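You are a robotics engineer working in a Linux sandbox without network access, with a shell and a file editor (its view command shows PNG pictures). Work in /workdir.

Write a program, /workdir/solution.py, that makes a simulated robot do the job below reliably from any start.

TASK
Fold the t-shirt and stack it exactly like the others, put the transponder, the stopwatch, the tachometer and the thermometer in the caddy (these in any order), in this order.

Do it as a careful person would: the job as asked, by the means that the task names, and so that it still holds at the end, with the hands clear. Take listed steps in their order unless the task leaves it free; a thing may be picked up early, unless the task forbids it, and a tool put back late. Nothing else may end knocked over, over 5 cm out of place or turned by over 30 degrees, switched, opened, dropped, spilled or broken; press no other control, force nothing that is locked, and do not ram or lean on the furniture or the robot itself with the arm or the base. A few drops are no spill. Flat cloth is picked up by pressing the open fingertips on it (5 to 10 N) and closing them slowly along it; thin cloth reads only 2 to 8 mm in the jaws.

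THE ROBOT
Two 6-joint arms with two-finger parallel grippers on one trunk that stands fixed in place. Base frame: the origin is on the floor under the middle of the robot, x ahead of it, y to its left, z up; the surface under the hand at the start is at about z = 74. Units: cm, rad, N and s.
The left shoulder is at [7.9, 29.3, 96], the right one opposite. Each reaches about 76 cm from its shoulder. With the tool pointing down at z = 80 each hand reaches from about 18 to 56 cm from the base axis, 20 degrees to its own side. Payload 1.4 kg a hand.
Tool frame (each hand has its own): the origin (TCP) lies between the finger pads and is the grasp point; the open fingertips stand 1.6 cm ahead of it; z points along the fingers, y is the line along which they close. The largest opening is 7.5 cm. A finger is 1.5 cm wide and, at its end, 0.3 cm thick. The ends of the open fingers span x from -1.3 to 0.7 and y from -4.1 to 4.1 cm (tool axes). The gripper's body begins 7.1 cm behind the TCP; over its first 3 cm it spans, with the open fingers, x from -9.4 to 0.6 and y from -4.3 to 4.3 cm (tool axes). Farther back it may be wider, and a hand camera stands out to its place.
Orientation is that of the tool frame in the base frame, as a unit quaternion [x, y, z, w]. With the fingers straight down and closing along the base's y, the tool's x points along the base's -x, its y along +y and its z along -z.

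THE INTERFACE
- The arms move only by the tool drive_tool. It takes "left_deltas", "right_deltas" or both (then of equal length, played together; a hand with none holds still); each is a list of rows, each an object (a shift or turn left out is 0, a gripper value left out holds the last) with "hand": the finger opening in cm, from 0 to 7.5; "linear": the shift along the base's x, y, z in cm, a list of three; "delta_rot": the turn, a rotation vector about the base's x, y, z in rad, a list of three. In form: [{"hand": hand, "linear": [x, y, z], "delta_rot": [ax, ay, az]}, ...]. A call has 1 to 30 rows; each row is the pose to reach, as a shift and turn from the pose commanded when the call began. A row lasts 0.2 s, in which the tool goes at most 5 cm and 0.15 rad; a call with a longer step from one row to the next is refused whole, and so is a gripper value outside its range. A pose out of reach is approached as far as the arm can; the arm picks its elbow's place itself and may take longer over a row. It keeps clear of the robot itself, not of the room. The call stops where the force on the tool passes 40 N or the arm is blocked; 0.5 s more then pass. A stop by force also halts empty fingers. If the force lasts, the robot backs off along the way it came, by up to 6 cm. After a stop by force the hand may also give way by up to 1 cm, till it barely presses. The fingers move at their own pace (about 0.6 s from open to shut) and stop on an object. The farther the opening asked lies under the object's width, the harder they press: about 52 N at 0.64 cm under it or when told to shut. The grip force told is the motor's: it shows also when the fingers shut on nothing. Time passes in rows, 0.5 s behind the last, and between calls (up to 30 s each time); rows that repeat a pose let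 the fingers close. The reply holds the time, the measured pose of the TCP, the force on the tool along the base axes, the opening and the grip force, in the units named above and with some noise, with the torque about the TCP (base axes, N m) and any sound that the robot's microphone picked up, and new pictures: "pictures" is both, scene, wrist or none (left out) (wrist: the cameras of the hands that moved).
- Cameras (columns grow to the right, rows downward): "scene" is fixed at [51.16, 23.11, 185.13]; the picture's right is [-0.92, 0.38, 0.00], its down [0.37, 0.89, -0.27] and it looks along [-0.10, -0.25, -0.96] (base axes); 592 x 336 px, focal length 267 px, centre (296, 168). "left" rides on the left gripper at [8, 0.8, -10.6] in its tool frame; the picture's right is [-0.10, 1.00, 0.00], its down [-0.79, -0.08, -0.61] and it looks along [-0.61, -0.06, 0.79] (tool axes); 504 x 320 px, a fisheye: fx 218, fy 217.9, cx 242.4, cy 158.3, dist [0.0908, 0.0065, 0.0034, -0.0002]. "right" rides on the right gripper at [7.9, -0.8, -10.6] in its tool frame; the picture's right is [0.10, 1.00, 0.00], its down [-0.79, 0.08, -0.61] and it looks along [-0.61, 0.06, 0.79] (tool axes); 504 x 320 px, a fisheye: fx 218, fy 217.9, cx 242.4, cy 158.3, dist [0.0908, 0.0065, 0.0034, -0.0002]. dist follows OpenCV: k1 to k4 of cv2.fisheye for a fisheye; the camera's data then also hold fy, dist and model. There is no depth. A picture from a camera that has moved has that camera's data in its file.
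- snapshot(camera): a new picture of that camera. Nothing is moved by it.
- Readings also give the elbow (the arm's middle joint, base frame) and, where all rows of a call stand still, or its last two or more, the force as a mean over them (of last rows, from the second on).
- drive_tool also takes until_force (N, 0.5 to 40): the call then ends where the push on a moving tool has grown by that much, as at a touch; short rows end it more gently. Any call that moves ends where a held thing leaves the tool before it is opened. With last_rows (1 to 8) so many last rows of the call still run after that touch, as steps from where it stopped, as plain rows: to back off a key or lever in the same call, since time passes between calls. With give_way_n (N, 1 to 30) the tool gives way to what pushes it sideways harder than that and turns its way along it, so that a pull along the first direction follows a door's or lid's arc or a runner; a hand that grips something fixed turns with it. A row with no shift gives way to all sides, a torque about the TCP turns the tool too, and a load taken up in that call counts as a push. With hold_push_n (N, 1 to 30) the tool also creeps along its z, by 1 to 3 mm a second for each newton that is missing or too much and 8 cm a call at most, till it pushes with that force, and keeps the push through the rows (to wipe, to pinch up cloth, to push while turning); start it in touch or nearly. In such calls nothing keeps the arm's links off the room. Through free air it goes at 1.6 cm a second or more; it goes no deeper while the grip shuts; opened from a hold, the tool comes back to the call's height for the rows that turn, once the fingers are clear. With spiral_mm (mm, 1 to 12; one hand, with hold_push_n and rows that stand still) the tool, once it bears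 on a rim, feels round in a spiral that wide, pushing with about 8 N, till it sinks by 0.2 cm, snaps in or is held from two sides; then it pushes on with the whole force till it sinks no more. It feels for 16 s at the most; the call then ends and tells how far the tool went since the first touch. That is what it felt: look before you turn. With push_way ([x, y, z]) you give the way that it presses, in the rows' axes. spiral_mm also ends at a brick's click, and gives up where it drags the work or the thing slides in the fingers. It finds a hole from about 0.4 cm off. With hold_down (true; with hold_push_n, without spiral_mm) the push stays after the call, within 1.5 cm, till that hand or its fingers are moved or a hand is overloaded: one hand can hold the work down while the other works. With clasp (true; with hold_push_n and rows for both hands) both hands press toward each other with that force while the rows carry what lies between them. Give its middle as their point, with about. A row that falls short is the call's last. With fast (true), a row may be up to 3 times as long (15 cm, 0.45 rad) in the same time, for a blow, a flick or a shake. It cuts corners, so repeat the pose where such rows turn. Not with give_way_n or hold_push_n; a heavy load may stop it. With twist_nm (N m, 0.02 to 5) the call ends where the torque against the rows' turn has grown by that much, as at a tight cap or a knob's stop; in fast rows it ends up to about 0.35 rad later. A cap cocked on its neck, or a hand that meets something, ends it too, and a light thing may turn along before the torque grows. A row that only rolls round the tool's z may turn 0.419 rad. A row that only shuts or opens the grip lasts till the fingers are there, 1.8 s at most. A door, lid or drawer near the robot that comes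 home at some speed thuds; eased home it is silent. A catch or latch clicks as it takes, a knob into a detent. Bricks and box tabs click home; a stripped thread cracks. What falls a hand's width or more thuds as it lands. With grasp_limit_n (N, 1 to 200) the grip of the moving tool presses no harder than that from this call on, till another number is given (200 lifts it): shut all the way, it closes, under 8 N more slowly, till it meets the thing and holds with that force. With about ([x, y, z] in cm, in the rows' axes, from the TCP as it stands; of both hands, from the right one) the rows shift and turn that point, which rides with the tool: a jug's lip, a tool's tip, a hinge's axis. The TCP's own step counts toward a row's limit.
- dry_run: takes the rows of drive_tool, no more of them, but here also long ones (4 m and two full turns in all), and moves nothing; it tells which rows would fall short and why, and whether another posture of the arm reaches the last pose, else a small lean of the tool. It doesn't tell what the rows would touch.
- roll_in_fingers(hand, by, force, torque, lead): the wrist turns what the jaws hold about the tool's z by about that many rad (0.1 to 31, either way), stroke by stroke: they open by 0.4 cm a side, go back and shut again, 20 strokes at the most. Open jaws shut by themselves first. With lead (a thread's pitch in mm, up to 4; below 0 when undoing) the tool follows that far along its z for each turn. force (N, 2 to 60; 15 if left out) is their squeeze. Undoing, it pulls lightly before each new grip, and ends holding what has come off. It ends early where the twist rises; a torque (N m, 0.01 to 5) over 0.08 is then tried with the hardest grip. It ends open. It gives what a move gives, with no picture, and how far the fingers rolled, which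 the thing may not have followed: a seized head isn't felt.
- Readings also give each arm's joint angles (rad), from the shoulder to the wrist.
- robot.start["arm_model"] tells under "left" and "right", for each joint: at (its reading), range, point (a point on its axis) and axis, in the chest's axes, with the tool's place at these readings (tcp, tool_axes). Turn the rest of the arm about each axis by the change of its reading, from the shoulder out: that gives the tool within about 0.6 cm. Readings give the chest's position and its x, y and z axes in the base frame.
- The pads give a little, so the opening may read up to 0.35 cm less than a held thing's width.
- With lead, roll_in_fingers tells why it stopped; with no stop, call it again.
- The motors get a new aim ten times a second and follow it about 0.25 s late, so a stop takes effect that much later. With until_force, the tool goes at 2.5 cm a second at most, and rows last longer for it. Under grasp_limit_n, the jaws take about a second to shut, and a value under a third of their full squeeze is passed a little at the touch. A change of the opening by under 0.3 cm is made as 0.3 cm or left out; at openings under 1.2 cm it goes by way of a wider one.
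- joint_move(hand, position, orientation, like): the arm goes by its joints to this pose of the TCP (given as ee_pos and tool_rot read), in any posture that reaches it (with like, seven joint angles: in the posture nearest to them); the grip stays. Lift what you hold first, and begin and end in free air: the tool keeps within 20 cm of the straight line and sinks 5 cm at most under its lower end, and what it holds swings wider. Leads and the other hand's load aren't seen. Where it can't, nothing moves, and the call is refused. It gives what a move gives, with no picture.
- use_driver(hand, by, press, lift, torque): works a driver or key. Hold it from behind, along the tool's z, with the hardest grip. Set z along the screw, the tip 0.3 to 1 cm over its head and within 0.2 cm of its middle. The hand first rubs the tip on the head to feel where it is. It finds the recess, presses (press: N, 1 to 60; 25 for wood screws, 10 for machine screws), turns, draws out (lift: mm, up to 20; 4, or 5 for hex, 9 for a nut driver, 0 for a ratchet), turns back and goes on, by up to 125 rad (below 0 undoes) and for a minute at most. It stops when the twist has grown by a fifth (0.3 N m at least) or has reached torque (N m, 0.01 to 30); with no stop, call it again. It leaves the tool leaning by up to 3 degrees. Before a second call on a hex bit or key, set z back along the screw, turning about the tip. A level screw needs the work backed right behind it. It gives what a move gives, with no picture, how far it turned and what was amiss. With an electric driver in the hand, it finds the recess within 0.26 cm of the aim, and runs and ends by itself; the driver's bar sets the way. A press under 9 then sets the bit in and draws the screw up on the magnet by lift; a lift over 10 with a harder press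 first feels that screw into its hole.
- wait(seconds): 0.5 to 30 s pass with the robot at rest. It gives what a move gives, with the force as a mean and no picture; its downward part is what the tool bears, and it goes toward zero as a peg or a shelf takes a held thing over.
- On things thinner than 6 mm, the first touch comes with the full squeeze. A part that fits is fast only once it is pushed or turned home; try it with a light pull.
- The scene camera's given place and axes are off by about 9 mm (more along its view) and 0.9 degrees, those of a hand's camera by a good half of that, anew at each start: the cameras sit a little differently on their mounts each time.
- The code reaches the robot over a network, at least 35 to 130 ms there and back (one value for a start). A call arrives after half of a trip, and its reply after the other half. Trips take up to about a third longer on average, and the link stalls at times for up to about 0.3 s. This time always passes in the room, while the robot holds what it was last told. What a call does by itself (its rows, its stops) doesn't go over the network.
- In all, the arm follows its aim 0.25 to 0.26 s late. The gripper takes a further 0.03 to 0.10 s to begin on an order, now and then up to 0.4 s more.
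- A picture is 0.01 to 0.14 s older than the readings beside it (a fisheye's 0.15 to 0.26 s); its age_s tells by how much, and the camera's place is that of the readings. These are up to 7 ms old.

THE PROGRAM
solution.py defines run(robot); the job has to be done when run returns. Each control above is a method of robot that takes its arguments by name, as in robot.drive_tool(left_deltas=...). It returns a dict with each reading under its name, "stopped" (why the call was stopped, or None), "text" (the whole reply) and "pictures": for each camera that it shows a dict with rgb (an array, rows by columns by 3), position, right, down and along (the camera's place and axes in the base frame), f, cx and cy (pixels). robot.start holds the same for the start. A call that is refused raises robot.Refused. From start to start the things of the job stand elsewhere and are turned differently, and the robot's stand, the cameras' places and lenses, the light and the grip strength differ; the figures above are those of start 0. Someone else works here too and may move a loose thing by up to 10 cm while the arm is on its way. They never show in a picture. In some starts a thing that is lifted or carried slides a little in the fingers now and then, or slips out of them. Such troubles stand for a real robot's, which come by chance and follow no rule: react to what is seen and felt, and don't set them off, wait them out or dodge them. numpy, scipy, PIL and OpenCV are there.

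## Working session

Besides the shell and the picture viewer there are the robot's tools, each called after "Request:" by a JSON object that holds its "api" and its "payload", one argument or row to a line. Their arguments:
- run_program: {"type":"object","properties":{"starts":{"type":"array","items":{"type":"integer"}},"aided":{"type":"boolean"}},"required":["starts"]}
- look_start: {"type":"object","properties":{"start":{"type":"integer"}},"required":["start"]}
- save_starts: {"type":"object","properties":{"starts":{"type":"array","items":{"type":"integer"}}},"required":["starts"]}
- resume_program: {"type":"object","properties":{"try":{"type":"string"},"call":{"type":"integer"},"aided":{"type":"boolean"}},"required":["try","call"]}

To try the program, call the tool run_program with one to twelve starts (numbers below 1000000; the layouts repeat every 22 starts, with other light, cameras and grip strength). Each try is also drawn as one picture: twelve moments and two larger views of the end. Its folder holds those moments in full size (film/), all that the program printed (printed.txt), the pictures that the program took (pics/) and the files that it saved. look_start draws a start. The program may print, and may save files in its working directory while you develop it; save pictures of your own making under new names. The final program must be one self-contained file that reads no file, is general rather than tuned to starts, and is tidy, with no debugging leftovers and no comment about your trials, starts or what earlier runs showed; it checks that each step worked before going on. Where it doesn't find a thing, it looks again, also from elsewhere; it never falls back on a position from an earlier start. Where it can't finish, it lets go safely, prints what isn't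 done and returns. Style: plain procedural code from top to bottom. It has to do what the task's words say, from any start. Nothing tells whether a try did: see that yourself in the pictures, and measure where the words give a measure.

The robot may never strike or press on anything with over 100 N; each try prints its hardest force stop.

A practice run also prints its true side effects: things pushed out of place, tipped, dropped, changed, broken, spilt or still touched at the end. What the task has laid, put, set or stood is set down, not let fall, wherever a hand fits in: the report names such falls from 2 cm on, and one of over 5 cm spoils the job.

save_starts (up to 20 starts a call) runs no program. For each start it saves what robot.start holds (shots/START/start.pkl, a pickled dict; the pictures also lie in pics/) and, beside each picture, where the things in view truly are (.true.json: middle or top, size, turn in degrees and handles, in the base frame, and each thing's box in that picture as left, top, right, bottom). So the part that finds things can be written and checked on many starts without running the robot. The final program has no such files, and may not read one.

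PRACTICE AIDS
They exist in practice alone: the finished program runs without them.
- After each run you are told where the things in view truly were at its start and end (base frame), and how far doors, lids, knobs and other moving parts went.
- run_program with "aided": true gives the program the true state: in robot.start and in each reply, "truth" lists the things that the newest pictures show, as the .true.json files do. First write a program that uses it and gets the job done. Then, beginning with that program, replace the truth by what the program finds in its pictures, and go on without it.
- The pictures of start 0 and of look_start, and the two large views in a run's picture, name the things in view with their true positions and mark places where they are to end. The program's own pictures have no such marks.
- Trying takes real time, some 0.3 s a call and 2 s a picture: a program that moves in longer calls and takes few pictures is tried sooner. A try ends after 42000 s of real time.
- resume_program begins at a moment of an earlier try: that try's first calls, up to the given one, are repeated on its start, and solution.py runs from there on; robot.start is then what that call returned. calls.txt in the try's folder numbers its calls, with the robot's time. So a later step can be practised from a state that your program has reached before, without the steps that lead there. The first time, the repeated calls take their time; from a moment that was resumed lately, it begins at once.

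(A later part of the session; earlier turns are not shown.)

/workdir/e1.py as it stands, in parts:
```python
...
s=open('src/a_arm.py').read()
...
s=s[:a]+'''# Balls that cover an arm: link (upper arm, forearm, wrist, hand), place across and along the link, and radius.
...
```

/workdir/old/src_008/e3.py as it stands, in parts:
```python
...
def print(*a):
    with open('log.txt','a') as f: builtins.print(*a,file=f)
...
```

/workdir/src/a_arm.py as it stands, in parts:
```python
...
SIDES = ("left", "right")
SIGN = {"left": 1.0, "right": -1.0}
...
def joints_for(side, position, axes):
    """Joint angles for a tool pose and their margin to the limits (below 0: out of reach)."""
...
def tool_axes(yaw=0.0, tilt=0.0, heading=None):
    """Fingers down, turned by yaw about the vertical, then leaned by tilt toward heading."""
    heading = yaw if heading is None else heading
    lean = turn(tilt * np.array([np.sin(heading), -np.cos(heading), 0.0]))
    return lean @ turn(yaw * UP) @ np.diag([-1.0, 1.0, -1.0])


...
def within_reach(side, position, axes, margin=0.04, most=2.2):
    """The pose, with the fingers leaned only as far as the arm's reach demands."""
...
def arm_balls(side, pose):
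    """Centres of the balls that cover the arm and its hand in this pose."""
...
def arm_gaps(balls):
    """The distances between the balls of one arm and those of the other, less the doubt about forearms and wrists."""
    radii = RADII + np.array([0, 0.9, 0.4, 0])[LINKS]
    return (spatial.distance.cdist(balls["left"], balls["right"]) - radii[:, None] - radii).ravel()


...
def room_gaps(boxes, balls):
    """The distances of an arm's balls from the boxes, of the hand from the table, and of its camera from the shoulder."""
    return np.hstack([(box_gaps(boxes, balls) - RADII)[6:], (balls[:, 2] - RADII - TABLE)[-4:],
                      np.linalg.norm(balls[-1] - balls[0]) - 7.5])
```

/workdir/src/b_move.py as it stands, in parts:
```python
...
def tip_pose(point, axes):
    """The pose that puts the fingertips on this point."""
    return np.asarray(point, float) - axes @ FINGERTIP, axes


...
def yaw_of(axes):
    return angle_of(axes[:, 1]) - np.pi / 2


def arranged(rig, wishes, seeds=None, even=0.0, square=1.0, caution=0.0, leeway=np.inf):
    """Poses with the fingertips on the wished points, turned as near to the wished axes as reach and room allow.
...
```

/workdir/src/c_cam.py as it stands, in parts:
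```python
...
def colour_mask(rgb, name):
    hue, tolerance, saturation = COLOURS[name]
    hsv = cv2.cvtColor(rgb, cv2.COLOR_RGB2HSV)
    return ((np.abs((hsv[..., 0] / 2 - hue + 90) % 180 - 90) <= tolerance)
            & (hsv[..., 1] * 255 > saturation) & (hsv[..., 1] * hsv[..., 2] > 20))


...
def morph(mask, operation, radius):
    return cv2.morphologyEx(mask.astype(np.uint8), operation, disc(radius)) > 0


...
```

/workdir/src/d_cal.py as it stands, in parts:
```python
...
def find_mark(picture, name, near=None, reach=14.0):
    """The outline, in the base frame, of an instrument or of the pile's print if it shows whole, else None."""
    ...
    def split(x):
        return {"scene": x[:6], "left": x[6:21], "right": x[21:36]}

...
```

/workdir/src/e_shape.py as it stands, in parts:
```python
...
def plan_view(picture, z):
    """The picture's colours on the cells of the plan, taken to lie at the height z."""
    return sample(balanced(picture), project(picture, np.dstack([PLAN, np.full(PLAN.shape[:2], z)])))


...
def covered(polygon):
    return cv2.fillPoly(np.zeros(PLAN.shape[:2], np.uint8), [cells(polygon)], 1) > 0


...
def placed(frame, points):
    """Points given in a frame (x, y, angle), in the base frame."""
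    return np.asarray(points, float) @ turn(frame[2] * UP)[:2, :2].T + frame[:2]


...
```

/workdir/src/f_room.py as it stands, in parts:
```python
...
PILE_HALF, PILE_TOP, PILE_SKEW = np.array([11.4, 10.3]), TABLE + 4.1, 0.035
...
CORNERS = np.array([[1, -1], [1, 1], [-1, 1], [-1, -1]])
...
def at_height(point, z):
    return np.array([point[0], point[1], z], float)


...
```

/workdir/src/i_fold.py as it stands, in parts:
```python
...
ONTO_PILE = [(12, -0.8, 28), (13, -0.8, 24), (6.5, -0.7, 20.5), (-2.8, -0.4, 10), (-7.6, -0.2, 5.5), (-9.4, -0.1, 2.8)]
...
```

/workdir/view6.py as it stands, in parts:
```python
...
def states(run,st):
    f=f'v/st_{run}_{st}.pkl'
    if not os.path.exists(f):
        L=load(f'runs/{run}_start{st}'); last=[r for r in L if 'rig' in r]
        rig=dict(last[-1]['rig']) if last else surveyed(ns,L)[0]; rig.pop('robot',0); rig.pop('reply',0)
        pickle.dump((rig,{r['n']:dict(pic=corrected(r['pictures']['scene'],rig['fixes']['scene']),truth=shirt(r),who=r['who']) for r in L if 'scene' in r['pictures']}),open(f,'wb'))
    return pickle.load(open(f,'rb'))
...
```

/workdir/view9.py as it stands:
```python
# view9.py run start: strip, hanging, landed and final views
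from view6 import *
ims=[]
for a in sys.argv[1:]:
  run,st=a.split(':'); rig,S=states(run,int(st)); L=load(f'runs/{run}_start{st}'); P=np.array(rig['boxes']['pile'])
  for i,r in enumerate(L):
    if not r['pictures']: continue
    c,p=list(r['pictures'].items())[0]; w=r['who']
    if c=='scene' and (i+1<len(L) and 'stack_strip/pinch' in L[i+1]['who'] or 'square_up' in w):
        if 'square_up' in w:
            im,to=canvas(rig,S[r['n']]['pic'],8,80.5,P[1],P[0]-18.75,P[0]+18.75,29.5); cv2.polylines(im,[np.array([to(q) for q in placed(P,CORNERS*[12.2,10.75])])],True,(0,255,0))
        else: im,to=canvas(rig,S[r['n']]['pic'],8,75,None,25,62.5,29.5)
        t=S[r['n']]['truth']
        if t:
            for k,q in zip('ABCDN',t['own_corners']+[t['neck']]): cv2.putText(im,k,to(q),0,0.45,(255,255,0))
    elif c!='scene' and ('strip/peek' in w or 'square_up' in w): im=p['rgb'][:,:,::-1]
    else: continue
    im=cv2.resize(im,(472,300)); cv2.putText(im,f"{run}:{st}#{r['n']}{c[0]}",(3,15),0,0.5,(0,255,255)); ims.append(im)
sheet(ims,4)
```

```bash
cd /workdir && export OMP_NUM_THREADS=1 && cat t6.py | head -60; cat > y2.py <<'E'
from view6 import *
for st in (67,62,64,60):
    rig,S=states('025',st); rig=dict(rig); pile=np.array(rig['boxes']['pile']); span=14
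    for nx in (20.5,19.7,19):
        def both(middle,z):
            a=pile[2]-np.pi/2
            return {s:(at_height(placed([*middle,a],[-SIGN[s]*span/2,0]),z),tool_axes(a,0.1+0.25*SIGN[s])) for s in SIDES}
        lay=[both(np.maximum(placed(pile,place),[nx,-np.inf]),PILE_TOP+h) for *place,h in ONTO_PILE]
        poses={s:within_reach(s,*tip_pose(*lay[0][s])) for s in SIDES}; rig['aim']=poses
        for w in lay:
            poses,c=arranged(rig,w,poses)
        b={s:arm_balls(s,poses[s]) for s in SIDES}
        print(st,nx,round(c,2),{s:(poses[s][1][:,2].round(2).tolist(),round(yaw_of(poses[s][1]),2),round(joints_for(s,*poses[s])[1],2),room_gaps([rig['boxes']['plate']],b[s]).min().round(1)) for s in SIDES},arm_gaps(b).min().round(1))
E
python y2.py
```

```text
import sys,time,os; sys.path.insert(0,'/workdir')
import numpy as np,pickle
from fake import *
from replay import program
ns=program(); globals().update({k:v for k,v in ns.items() if not k.startswith('__')})
ns['JOINT_STIFFNESS']*=1e3
V='-v' in sys.argv
if V: ns['note']=print
ns['peek']=ns['final_look']=lambda *r:True
ns['hanging_length']=lambda p,t:48; ns['find_pile']=lambda *a:None
ns['take_picture']=lambda r,c:r['robot'].start['pictures']['scene']
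ns['bulge']=lambda rig,p,w:(3.0,np.random.uniform(-8,9))
def poly(fr,P): return covered(placed(fr,np.array(P,float)))
for st in map(int,[a for a in sys.argv[1:] if a!='-v']):
    f,rig=true_rig(ns,st); rng=np.random.default_rng(st+int(os.environ.get('SEED',0))); y=rig['middle']; [rig['boxes'].pop(n) for n in SLOTS if rig['boxes'][n][1]<y+30]; ns['variant'](st)
    rig['lays left']=12; P=rig['boxes']['pile']; rig['boxes']['basket']=(P[0]+31.5,P[1]+1,0,15.5,12,84.5)
    S=dict(mask=np.linalg.norm(PLAN-[44,y],axis=2)<11,white=np.zeros(PLAN.shape[:2],bool),k=0,seq=[])
    print('--',st,'middle',round(y,1),'pile',np.array(P[:3]))
    def sm(rig,p,h=0):
        if rig['shut on cloth']:
            h=list(rig['shut on cloth'])[0]; return poly(np.array([47,y,0]),[[-6,-14*SIGN[h]],[6,-14*SIGN[h]],[6,20*SIGN[h]],[-6,20*SIGN[h]]]),None
        return S['mask'],S['white']
    def put(fr,up,shape=SHIRT): S.update(fr=fr,up=up,mask=poly(fr,shape),white=poly(fr,CORNERS*4+[0,29])&bool(up))
    def ou(rig,h):
        if os.environ.get('OPEN'): open_up(rig,h)
        else: let_go(rig,{h:0})
        a=rng.choice([np.pi/2,-np.pi/2])+rng.uniform(-.2,.2); put(np.r_[[44,y]-placed([0,0,a],[0,23]),a],rng.integers(2),DOUBLED[1] if a>0 else SHIRT); S['seq'].append(f"{a:.1f}")
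    def la(rig,lay):
        t=f.r['t']; ok=lay_anew(rig,lay); S['seq'].append(f"{lay['name']}{'*'*int(lay['over'])}({f.r['t']-t:.0f})")
        if not ok: print('   NO LAY',S['fr']); return False
        put(np.array([66,y+2,np.pi/2]) if lay['name']=='top' else np.array([24,y-2,-np.pi/2]) if lay['name']=='hem' else rig['place'],bool(S['up'])!=lay['over'],np.clip(SHIRT,[-9.8,0],[9.8,99]) if lay['name']=='fold' else SHIRT); return True
    def ln(rig):
        square_up(rig); S['k']+=1; return S['k']>1-st%2 or not os.environ.get('OPEN')
    ns.update(shirt_mask=sm,open_up=ou,lay_anew=la,square_up=ln)
    t=time.time()
    try: ns['fold_shirt'](rig)
    except GivenUp as e: print('   GIVEN UP',e)
    print('   sim',f.r['t'],'cpu',round(time.time()-t,1),*S['seq'])
67 20.5 0.2 {'left': ([-0.27, -0.7, -0.66], -1.62, 0.33, 1.4), 'right': ([-0.0, 0.15, -0.99], -1.57, 0.76, 3.1)} 6.4
67 19.7 0.31 {'left': ([-0.36, -0.71, -0.61], -1.64, 0.32, 1.4), 'right': ([-0.0, 0.15, -0.99], -1.57, 0.76, 2.8)} 7.2
67 19 0.72 {'left': ([-0.44, -0.73, -0.53], -1.49, 0.31, 1.1), 'right': ([-0.0, 0.15, -0.99], -1.57, 0.76, 2.6)} 8.8
62 20.5 0.2 {'left': ([-0.31, -0.41, -0.86], -1.43, 0.45, 1.5), 'right': ([-0.21, 0.2, -0.96], -1.33, 0.68, 1.5)} 3.6
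62 19.7 0.47 {'left': ([-0.4, -0.43, -0.81], -1.27, 0.44, 1.2), 'right': ([-0.31, 0.16, -0.94], -1.26, 0.63, 1.5)} 4.0
62 19 0.79 {'left': ([-0.47, -0.45, -0.76], -1.03, 0.43, 1.1), 'right': ([-0.36, 0.18, -0.92], -1.23, 0.59, 1.5)} 5.6
64 20.5 0.33 {'left': ([-0.27, -0.84, -0.48], -1.7, 0.53, 1.4), 'right': ([0.0, 0.15, -0.99], -1.57, 0.72, 5.3)} 8.2
64 19.7 0.43 {'left': ([-0.35, -0.84, -0.42], -1.76, 0.53, 1.4), 'right': ([0.0, 0.15, -0.99], -1.57, 0.72, 5.0)} 8.8
64 19 0.43 {'left': ([-0.35, -0.84, -0.42], -1.76, 0.53, 1.4), 'right': ([0.0, 0.15, -0.99], -1.57, 0.72, 5.0)} 8.8
60 20.5 0.2 {'left': ([-0.29, -0.47, -0.84], -1.47, 0.44, 1.5), 'right': ([-0.24, 0.19, -0.95], -1.33, 0.65, 1.5)} 3.8
60 19.7 0.41 {'left': ([-0.37, -0.48, -0.79], -1.39, 0.44, 1.3), 'right': ([-0.34, 0.15, -0.93], -1.26, 0.59, 1.5)} 4.0
60 19 0.58 {'left': ([-0.42, -0.5, -0.76], -1.33, 0.44, 1.2), 'right': ([-0.37, 0.15, -0.92], -1.21, 0.58, 1.5)} 4.6
```

```bash
cd /workdir && for d in runs/025_start*; do echo $d; grep -a "^STRIP\|^JUTS" $d/log.txt | cut -c1-200; done
```

```text
runs/025_start57
STRIP [9.3 9.4 9.5 9.4 9.4 9.1 8.8] [10.   9.8  9.3  9.1  8.9  8.8  9.7] neck 0.27 [-0.7  0.2] v [-1.4 -0.3 47. ] umax 10.1 white 59.5625 axis -0.4 0.056
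JUTS [0.3 0.6 0.4]
runs/025_start58
STRIP [ 9.   9.6 10.2 10.3  9.9  9.7  9.1] [9.8 9.4 9.7 9.8 9.8 9.8 9.5] neck 0.22 [ 0.1 -0.4] v [-0.5  0.1 46.9] umax 10.3 white 61.625 axis -0.3 0.004
JUTS [4.9 0.8 1.4]
STRIP [ 9.9 10.1 10.1 10.   9.9  9.8  9.6] [10.5  9.7 10.  10.1  9.9  9.7  9.8] neck 0.14 [-0.  -0.8] v [-0.9  0.4 47.2] umax 10.5 white 59.5625 axis -1.1 0.041
JUTS [1.2 1.2 0.8]
runs/025_start59
STRIP [8.3 9.2 8.6 8.5 8.6 8.1 8.1] [10.8 10.3  7.3  6.6  7.   8.7  9.3] neck 0.15 [ 0.6 -1.6] v [ 2.   3.  47.2] umax 10.8 white 58.0625 axis -3.1 0.065
STRIP [8.4 9.2 9.5 9.8 9.6 9.  8.4] [ 8.8  9.3  8.9  8.7  8.8  9.  10. ] neck 0.25 [0.6 1. ] v [-0.6 -0.  47.8] umax 10.0 white 64.9375 axis -0.6 0.005
JUTS [-0.2  0.1  1.4]
runs/025_start60
STRIP [8.  9.1 9.6 9.7 9.4 9.3 8.8] [8.8 9.6 8.9 8.5 8.9 9.3 9.8] neck 0.18 [ 0.8 -0.2] v [-0.1  0.3 47.3] umax 9.9 white 56.875 axis -0.7 0.011
JUTS [0.5 0.5 1.6]
runs/025_start61
STRIP [8.6 9.  9.2 9.3 9.2 8.9 8.6] [9.1 9.  9.  8.9 8.9 8.9 9. ] neck 0.23 [ 0.5 -0.4] v [-0.4  0.5 47.6] umax 9.3 white 58.5625 axis -0.6 0.022
JUTS [-0.2  0.3  1.1]
runs/025_start62
STRIP [ 9.9 10.5 10.9 10.9 10.3  9.3  8.5] [11.9 11.1 10.2  9.7  9.6  9.6  9.6] neck 0.18 [ 1.3 -1.7] v [ 2.   3.  47.7] umax 11.9 white 58.5 axis -1.9 0.037
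STRIP [9.8 9.9 9.7 9.5 9.3 8.9 8.5] [10.6  9.5  9.4  9.3  9.   8.9  9.2] neck 0.19 [-0.   0.1] v [-0.7  0.1 47.1] umax 10.7 white 63.5 axis -0.7 0.037
JUTS [-0.5  0.4  0.2]
runs/025_start63
STRIP [ 9.3  9.8 10.2 10.5 10.4 10.1 10. ] [ 9.6  9.8  9.8  9.9 10.1 10.1 10.5] neck 0.13 [ 0.6 -1.4] v [ 0.1  0.3 47.3] umax 10.5 white 64.0 axis -1.1 0.029
JUTS [0.3 1.2 0.4]
runs/025_start64
STRIP [8.1 7.7 8.3 8.5 8.5 8.5 8.3] [8.5 8.4 8.2 7.9 7.7 7.8 9.1] neck 0.13 [ 0.5 -1.6] v [ 0.6  0.9 47.8] umax 9.7 white 59.5625 axis -3.2 0.056
STRIP [8.8 8.9 8.9 9.1 9.  8.8 8.3] [9.8 8.8 8.7 8.5 8.3 8.6 9.3] neck 0.27 [ 1.  -0.8] v [-0.2 -0.  47.6] umax 9.8 white 59.8125 axis -1.4 0.043
JUTS [-0.7  1.2  1.3]
runs/025_start65
STRIP [ 8.7  9.8 10.1 10.1  9.7  9.5  9.2] [10.8  8.9  8.8  8.8  9.4  9.7  9.9] neck 0.1 [ 0.3 -0.6] v [-0.7  0.5 47.2] umax 10.8 white 57.875 axis -3.3 0.086
JUTS [ 1.4  0.1 -0.9]
runs/025_start66
STRIP [10.2 10.3 10.2 10.   9.6  9.4  9.1] [11.3 10.3 10.1  9.9  9.6  9.5  9.5] neck 0.2 [-1.1 -0.6] v [-1.7  0.2 47.3] umax 11.3 white 62.75 axis -1.5 0.072
JUTS [ 1.3  0.9 -0.2]
runs/025_start67
STRIP [9.  9.3 9.4 9.5 9.5 9.2 8.7] [9.9 9.3 9.1 8.8 8.9 9.  9.6] neck 0.2 [-0.  -0.3] v [-1.  -0.4 47. ] umax 10.1 white 59.5625 axis 0.1 -0.002
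JUTS [0.5 1.3 2.8]
STRIP [9.2 9.3 9.4 9.2 9.1 8.9 8.7] [10.2  8.8  9.1  9.   8.9  8.4  9.5] neck 0.09 [ 0.7 -0.4] v [-0.4  0.8 47. ] umax 10.5 white 62.0 axis 0.0 0.001
JUTS [0.5 0.8 1.9]
STRIP [8.3 8.8 9.  8.9 8.8 8.6 8.4] [10.2  7.3  7.7  8.6  8.7  8.   9.8] neck 0.08 [0.8 0.6] v [-0.6  0.2 47.2] umax 10.4 white 60.3125 axis -2.0 0.042
JUTS [0.2 0.8 2.3]
STRIP [ 9.7  9.9 10.   9.8  9.4  9.1  8.6] [11.5  9.8  8.3  8.7  9.   9.1  9.8] neck 0.08 [ 0.2 -0.5] v [-0.6  0.2 47.5] umax 11.5 white 60.75 axis 1.8 -0.045
JUTS [0.2 1.3 2.1]
STRIP [ 9.8 10.   9.9  9.8  9.5  9.3  9.1] [10.7  9.4  9.6  9.5  9.4  9.4  9.4] neck 0.13 [-0.2 -0.2] v [-0.9 -0.  47.2] umax 11.0 white 60.625 axis -0.2 0.021
JUTS [1.  2.5 2.3]
runs/025_start68
STRIP [10.1 10.3 10.5 10.4 10.2  9.9  9.9] [12.1  9.5  9.8  9.8  9.8 10.  10.5] neck 0.07 [ 0.5 -1.3] v [-0.7  0.1 47.2] umax 12.1 white 61.6875 axis -0.2 0.019
JUTS [1.  0.5 0.2]
```

```bash
cd /workdir && export OMP_NUM_THREADS=1 && python q16.py 025 && python -c "
import cv2; print(cv2.imread('v/s.png').shape)"
```

```text
(1500, 1920, 3)
```

View /workdir/v/s.png

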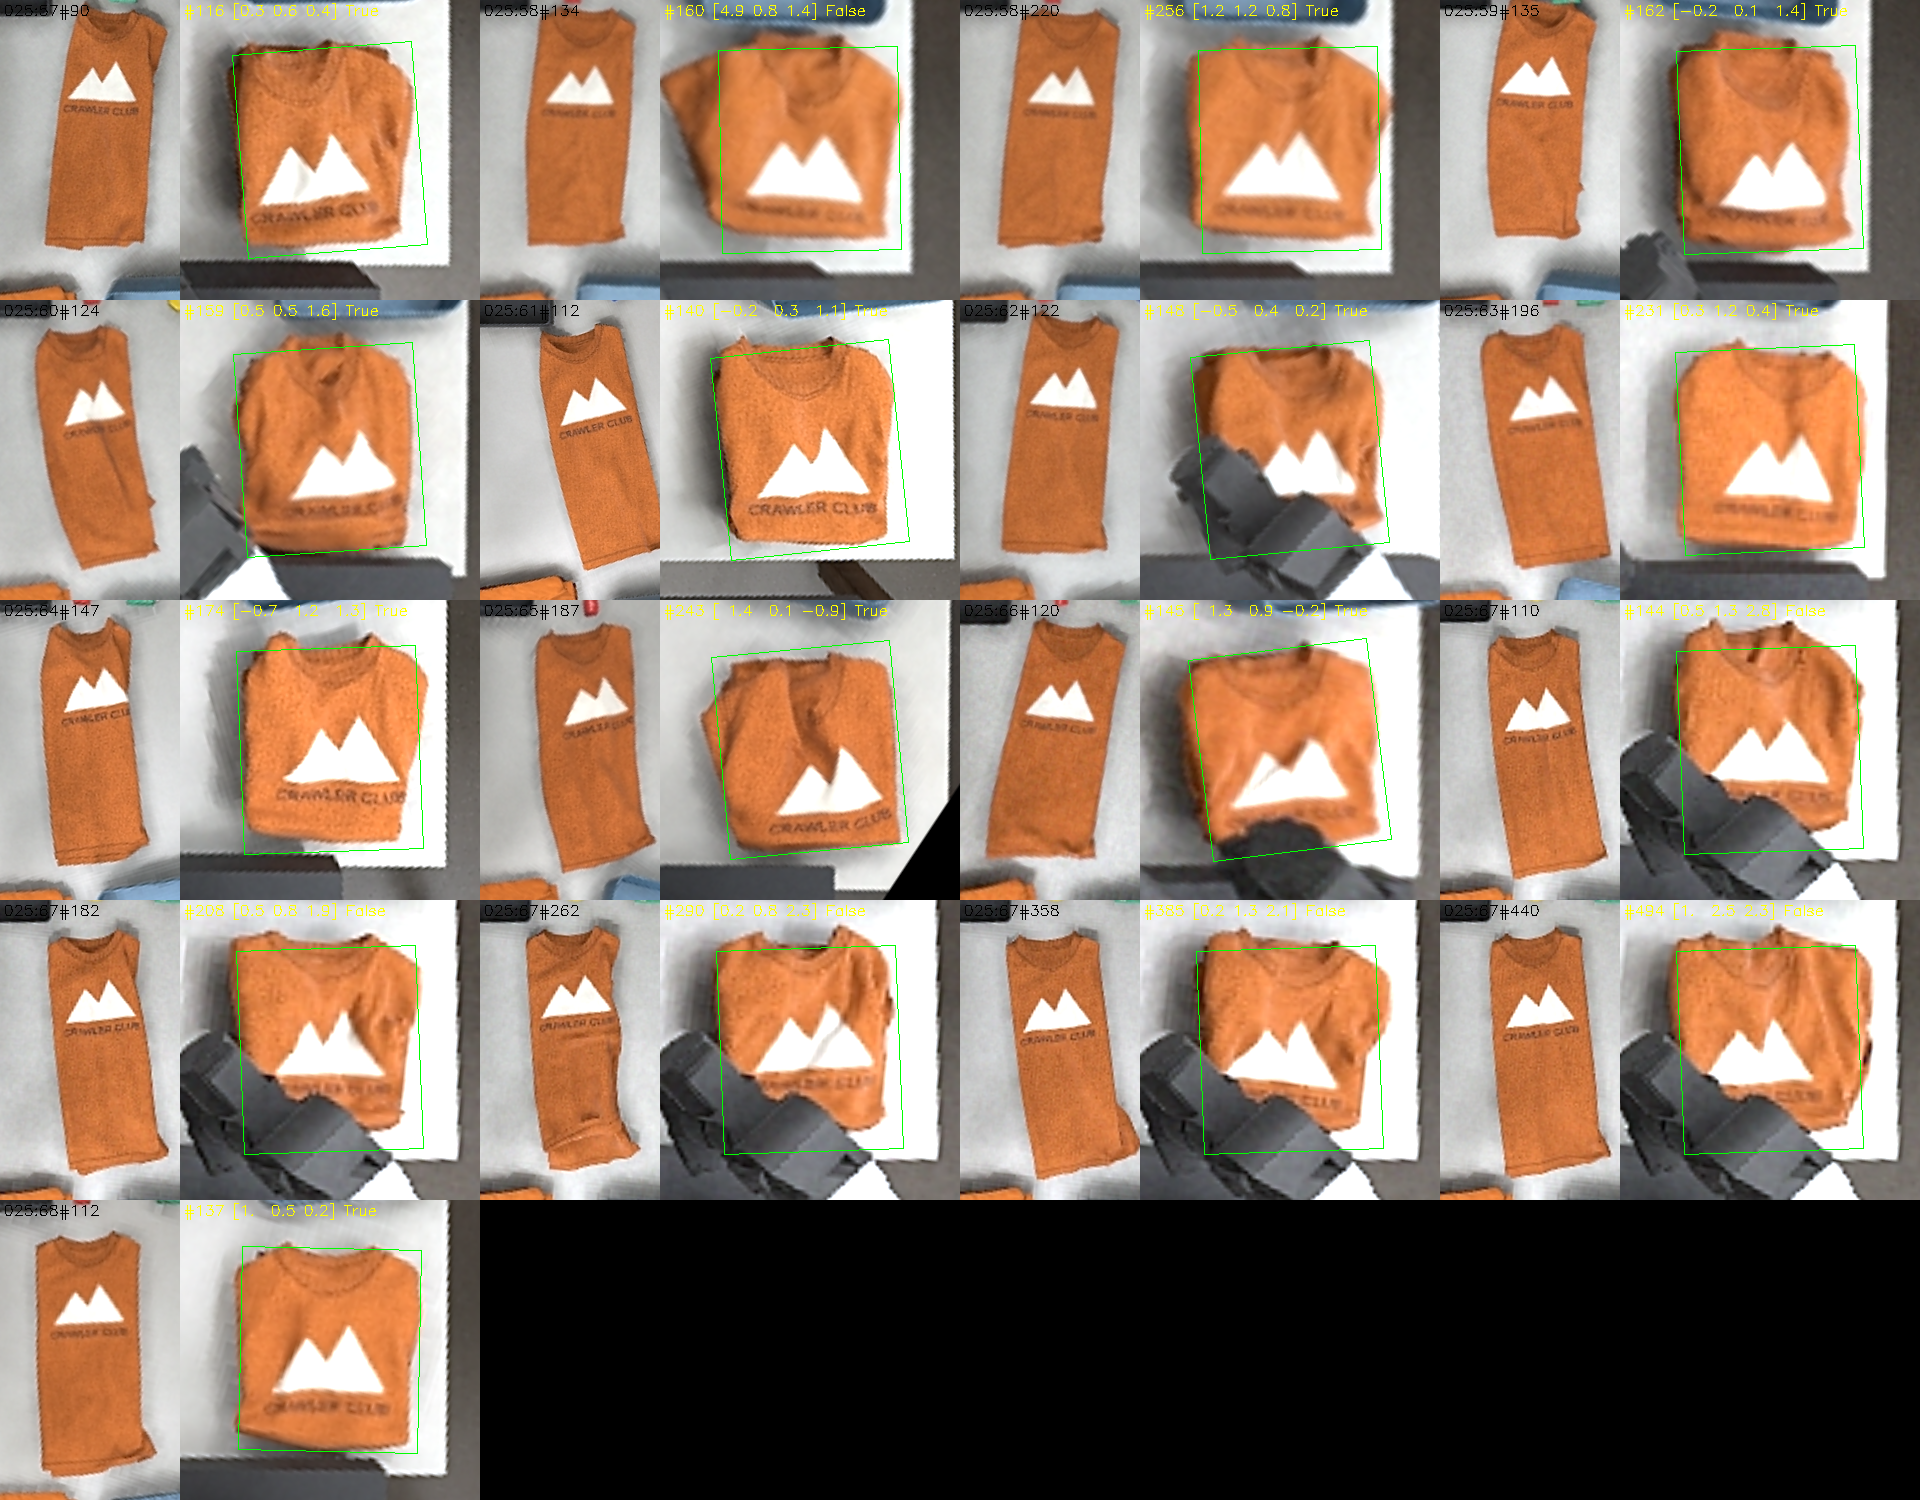

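```bash
cd /workdir && for d in runs/025_start*; do echo $d $(grep -a "^BULGES\|^JUTS" $d/log.txt | cut -c1-200); done; cat t8.py; cat fake.py | head -70
```

```text
runs/025_start57 BULGES [ 0.3 -2. 0.6 1.5] JUTS [0.3 0.6 0.4]
runs/025_start58 BULGES [4.9 3.8 0.8 4.7] JUTS [4.9 0.8 1.4] BULGES [1.1 0.5 1.8 4.7] BULGES [1.2 0.2 1.2 2.8] JUTS [1.2 1.2 0.8]
runs/025_start59 BULGES [-0.2 -0.2 0.1 0.6] JUTS [-0.2 0.1 1.4]
runs/025_start60 BULGES [1.4 4.4 0.5 0.7] BULGES [0.5 3.4 0.5 0.7] JUTS [0.5 0.5 1.6]
runs/025_start61 BULGES [-0.2 -0.2 0.3 0.8] JUTS [-0.2 0.3 1.1]
runs/025_start62 BULGES [-0.5 -0.5 0.4 3.5] JUTS [-0.5 0.4 0.2]
runs/025_start63 BULGES [ 0.4 -0.1 1.9 2.8] BULGES [ 0.3 -0.1 1.2 2.7] JUTS [0.3 1.2 0.4]
runs/025_start64 BULGES [-0.7 0.4 1.2 7.8] JUTS [-0.7 1.2 1.3]
runs/025_start65 BULGES [ 2. 3.9 0. -0.7] BULGES [ 1.5 3.5 0. -0.7] BULGES [ 1.4 3.6 -0. -1.2] BULGES [ 1.4 3.6 0.1 -0.6] JUTS [ 1.4 0.1 -0.9]
runs/025_start66 BULGES [1.3 3.9 0.9 3.8] JUTS [ 1.3 0.9 -0.2]
runs/025_start67 BULGES [ 0.5 -0.8 1.4 2.4] BULGES [ 0.5 -0.8 1.3 1.8] JUTS [0.5 1.3 2.8] BULGES [0.5 1.6 0.8 1.6] JUTS [0.5 0.8 1.9] BULGES [0.2 0.7 0.8 0.6] JUTS [0.2 0.8 2.3] BULGES [ 0.2 -1.3 1.3 3.4] JUTS [0.2 1.3 2.1] BULGES [1. 1.3 3. 2.1] BULGES [1. 0.9 2.8 7.1] BULGES [1. 0.4 2.3 7.6] BULGES [1. 0.4 2.5 1.1] JUTS [1. 2.5 2.3]
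runs/025_start68 BULGES [1. 4.2 0.5 0.9] JUTS [1. 0.5 0.2]
import sys,time; sys.path.insert(0,'/workdir')
from fake import *
from replay import program
ns=program(); globals().update({k:v for k,v in ns.items() if not k.startswith('__')})
ns['take_picture']=lambda r,c:None; ns['find_caddy']=lambda p:None; ns['locate_instruments']=lambda r,p:set(SLOTS)
def ni(rig,n,*a):
    if a: S['n']=n[0]; print(' ',n[0][:3],f"l{np.degrees(np.arccos(-a[2][2])):.0f}s{(np.degrees(a[3])+90)%180-90:.0f}t{a[4]}",end='')
ns['note_items']=ni; ns['opening']=lambda r,s:2.7; S={}
def sd(rig,ax,p,yaw):
    set_down(rig,ax,p,yaw); rig['boxes'][S['n']]=(*p[:2],yaw,*rig['boxes'][S['n']][3:])
    if p[2]<74.5: print('->',p[:2].round(),end='')
    return True
ns['set_down']=sd
for st in range(22):
    f,rig=true_rig(ns,st); f.rig=dict(boxes={k:rig['boxes'][k] for k in('plate','bound')})
    for n in SLOTS: b=rig['boxes'][n]; rig['boxes'][n]=(*b[:2],b[2]+np.pi/2*(n=='transponder'),*HALF_SIZE[n],76)
    print(st,end=''); t=time.time(); make_room(rig); print(' |',end=''); fill_caddy(rig); print(' sim',f.r['t'],round(time.time()-t))
# kinematic stand-in for the robot: checks step limits, reach and clearances of a program's rows
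import pickle,json,numpy as np,traceback
from scipy.spatial.transform import Rotation
class Refused(Exception): pass
class Fake:
    Refused=Refused
    def __init__(s,ns,start=0):
        s.ns=ns; s.start=pickle.load(open(f'/workdir/shots/{start}/start.pkl','rb'))
        s.start['truth']=json.load(open(f'/workdir/shots/{start}/pics/000_scene.true.json'))['things']; s.r=dict(s.start); s.rig=None; s.rows=[]
    def drive_tool(s,**k):
        ns=s.ns; r=dict(s.r,text='',pictures={},stopped=None); tr={}
        who='/'.join(f.name for f in traceback.extract_stack()[:-1] if f.filename=='sol' and f.name not in('drive','fold_shirt','spread_shirt'))
        worst=(0,)
        for side in ('left','right'):
            p=np.array(r[side+'_ee_pos']); R=Rotation.from_quat(r[side+'_tool_rot']); a=(p,R); tr[side]=[(p,R.as_matrix())]
            for row in k.get(side+'_deltas',[]):
                b=(p+row['linear'],Rotation.from_rotvec(row['delta_rot'])*R); f=3 if k.get('fast') else 1
                assert np.linalg.norm(b[0]-a[0])<=5*f and (b[1]*a[1].inv()).magnitude()<=.15*f,'step '+who
                m=ns['joints_for'](side,b[0],b[1].as_matrix())
                if m[1]<worst[0]: worst=(round(m[1],2),side,b[0],m[0].round(2).tolist())
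                a=b; tr[side].append((b[0],b[1].as_matrix()))
                if 'hand' in row: r[side+'_finger_gap']=max(row['hand'],0.3)
            r[side+'_ee_pos']=a[0].tolist(); r[side+'_tool_rot']=a[1].as_quat().tolist()
        if worst[0]<0: print('   REACH',*worst,who)
        n=max(len(v) for v in tr.values()); r['t']=round(r['t']+0.2*n+0.4,1)
        B=[{x:ns['arm_balls'](x,v[min(i,len(v)-1)]) for x,v in tr.items()} for i in range(n)]
        g=min(ns['arm_gaps'](b).min() for b in B)
        if g<2.3: print('   GAP',round(g,1),who,[round(ns['arm_gaps'](b).min()) for b in B])
        if s.rig:
            g=min((ns['room_gaps']([bx],b[x]).min(),nm,x) for b in B for x in b if x+'_deltas' in k for nm,bx in s.rig['boxes'].items())
            if g[0]<-1: print('   ROOM',round(g[0],1),*g[1:],who)
        s.rows.append((who,tr)); s.r=r; return r
    def snapshot(s,camera): return dict(s.r,pictures={camera:s.start['pictures'][camera]})
    def dry_run(s,**k): return dict(text='every row is in reach')
    def wait(s,seconds): return s.r
def true_rig(ns,st):
    from replay import new_rig
    f=Fake(ns,st); rig=new_rig(ns,f); f.rig=rig; T={}
    for k in (st,st+22,st-22):
        try:
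            for c in ('scene','left','right'):
                for x in json.load(open(f'/workdir/shots/{k}/pics/000_{c}.true.json'))['things']: T.setdefault(x['name'],x)
        except FileNotFoundError: pass
    for n,x in T.items():
        if 'foot_top_z' in x:
            n={'folded club t-shirt':'pile'}.get(n,'basket' if 'basket' in n else n)
            rig['boxes'][n]=(*x['centre'][:2],np.radians(x['yaw']+90),x['size'][1]/2,x['size'][0]/2,x['foot_top_z'][1])
    B=rig['boxes']; outermost=max(ns['placed'](np.array(b),ns['CORNERS']*b[3:5])[:,1].max() for n,b in B.items() if n not in('plate','bound'))
    B['bound']=(50,max(outermost,B['caddy'][1]+17)+20,0,60,20,200)
    rig['middle']=(B['pile'][1]+10.3+B['caddy'][1]-8)/2
    return f,rig
```

```bash
cd /workdir && export OMP_NUM_THREADS=1 && cat > y3.py <<'E'
from view6 import *
import glob
ims=[]
for run in sys.argv[1:]:
  for d in sorted(glob.glob(f'runs/{run}_start*'),key=lambda d:int(d.split('start')[1])):
    st=int(d.split('start')[1]); txt=open(d+'/log.txt').read()
    if 'JUTS' not in txt: continue
    rig,S=states(run,st); P=np.array(rig['boxes']['pile'])
    for n,s in S.items():
        if 'square_up' in s['who'] or 'lies_neatly' in s['who']:
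            rgb=plan_view(s['pic'],81.5); cloth=colour_mask(rgb,'cloth')
            top=covered(placed(P,CORNERS*[5,6.5]+[4,0]))&morph(cloth,cv2.MORPH_ERODE,2)
            red=cv2.blur(rgb[...,0],(3,3))[top]
            o=find_mark(s['pic'],'print',P); ang=None
            if o is not None:
                e=np.roll(o,-1,0)-o; k=np.linalg.norm(e,axis=1).argmax()
            print(run,st,n,(np.percentile(red,[2,5,10])/np.percentile(red,70)).round(2).tolist())
E
python y3.py 024 025; python view9.py 025:65 025:60; python -c "
import cv2; print(cv2.imread('v/s.png').shape)"
```

```text
024 45 125 [0.79, 0.83, 0.87]
024 46 240 [0.64, 0.69, 0.75]
024 47 166 [0.86, 0.88, 0.91]
024 48 155 [0.5, 0.6, 0.71]
024 49 205 [0.74, 0.79, 0.84]
024 52 134 [0.81, 0.83, 0.84]
024 52 218 [0.86, 0.88, 0.9]
024 53 259 [0.82, 0.84, 0.85]
024 54 303 [0.86, 0.88, 0.9]
024 55 162 [0.71, 0.75, 0.78]
024 56 184 [0.76, 0.79, 0.82]
024 56 264 [0.85, 0.87, 0.9]
025 57 116 [0.81, 0.85, 0.87]
025 58 160 [0.78, 0.81, 0.83]
025 58 256 [0.81, 0.86, 0.88]
025 59 162 [0.79, 0.8, 0.84]
025 60 159 [0.7, 0.75, 0.82]
025 61 140 [0.83, 0.86, 0.88]
025 62 148 [0.69, 0.73, 0.78]
025 63 231 [0.77, 0.8, 0.84]
025 64 174 [0.82, 0.85, 0.89]
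025 65 243 [0.64, 0.67, 0.71]
025 66 145 [0.78, 0.81, 0.84]
025 67 144 [0.75, 0.82, 0.88]
025 67 208 [0.7, 0.77, 0.85]
025 67 290 [0.68, 0.72, 0.8]
025 67 385 [0.73, 0.76, 0.82]
025 67 494 [0.81, 0.85, 0.89]
025 68 137 [0.82, 0.86, 0.89]
(2400, 1888, 3)
```

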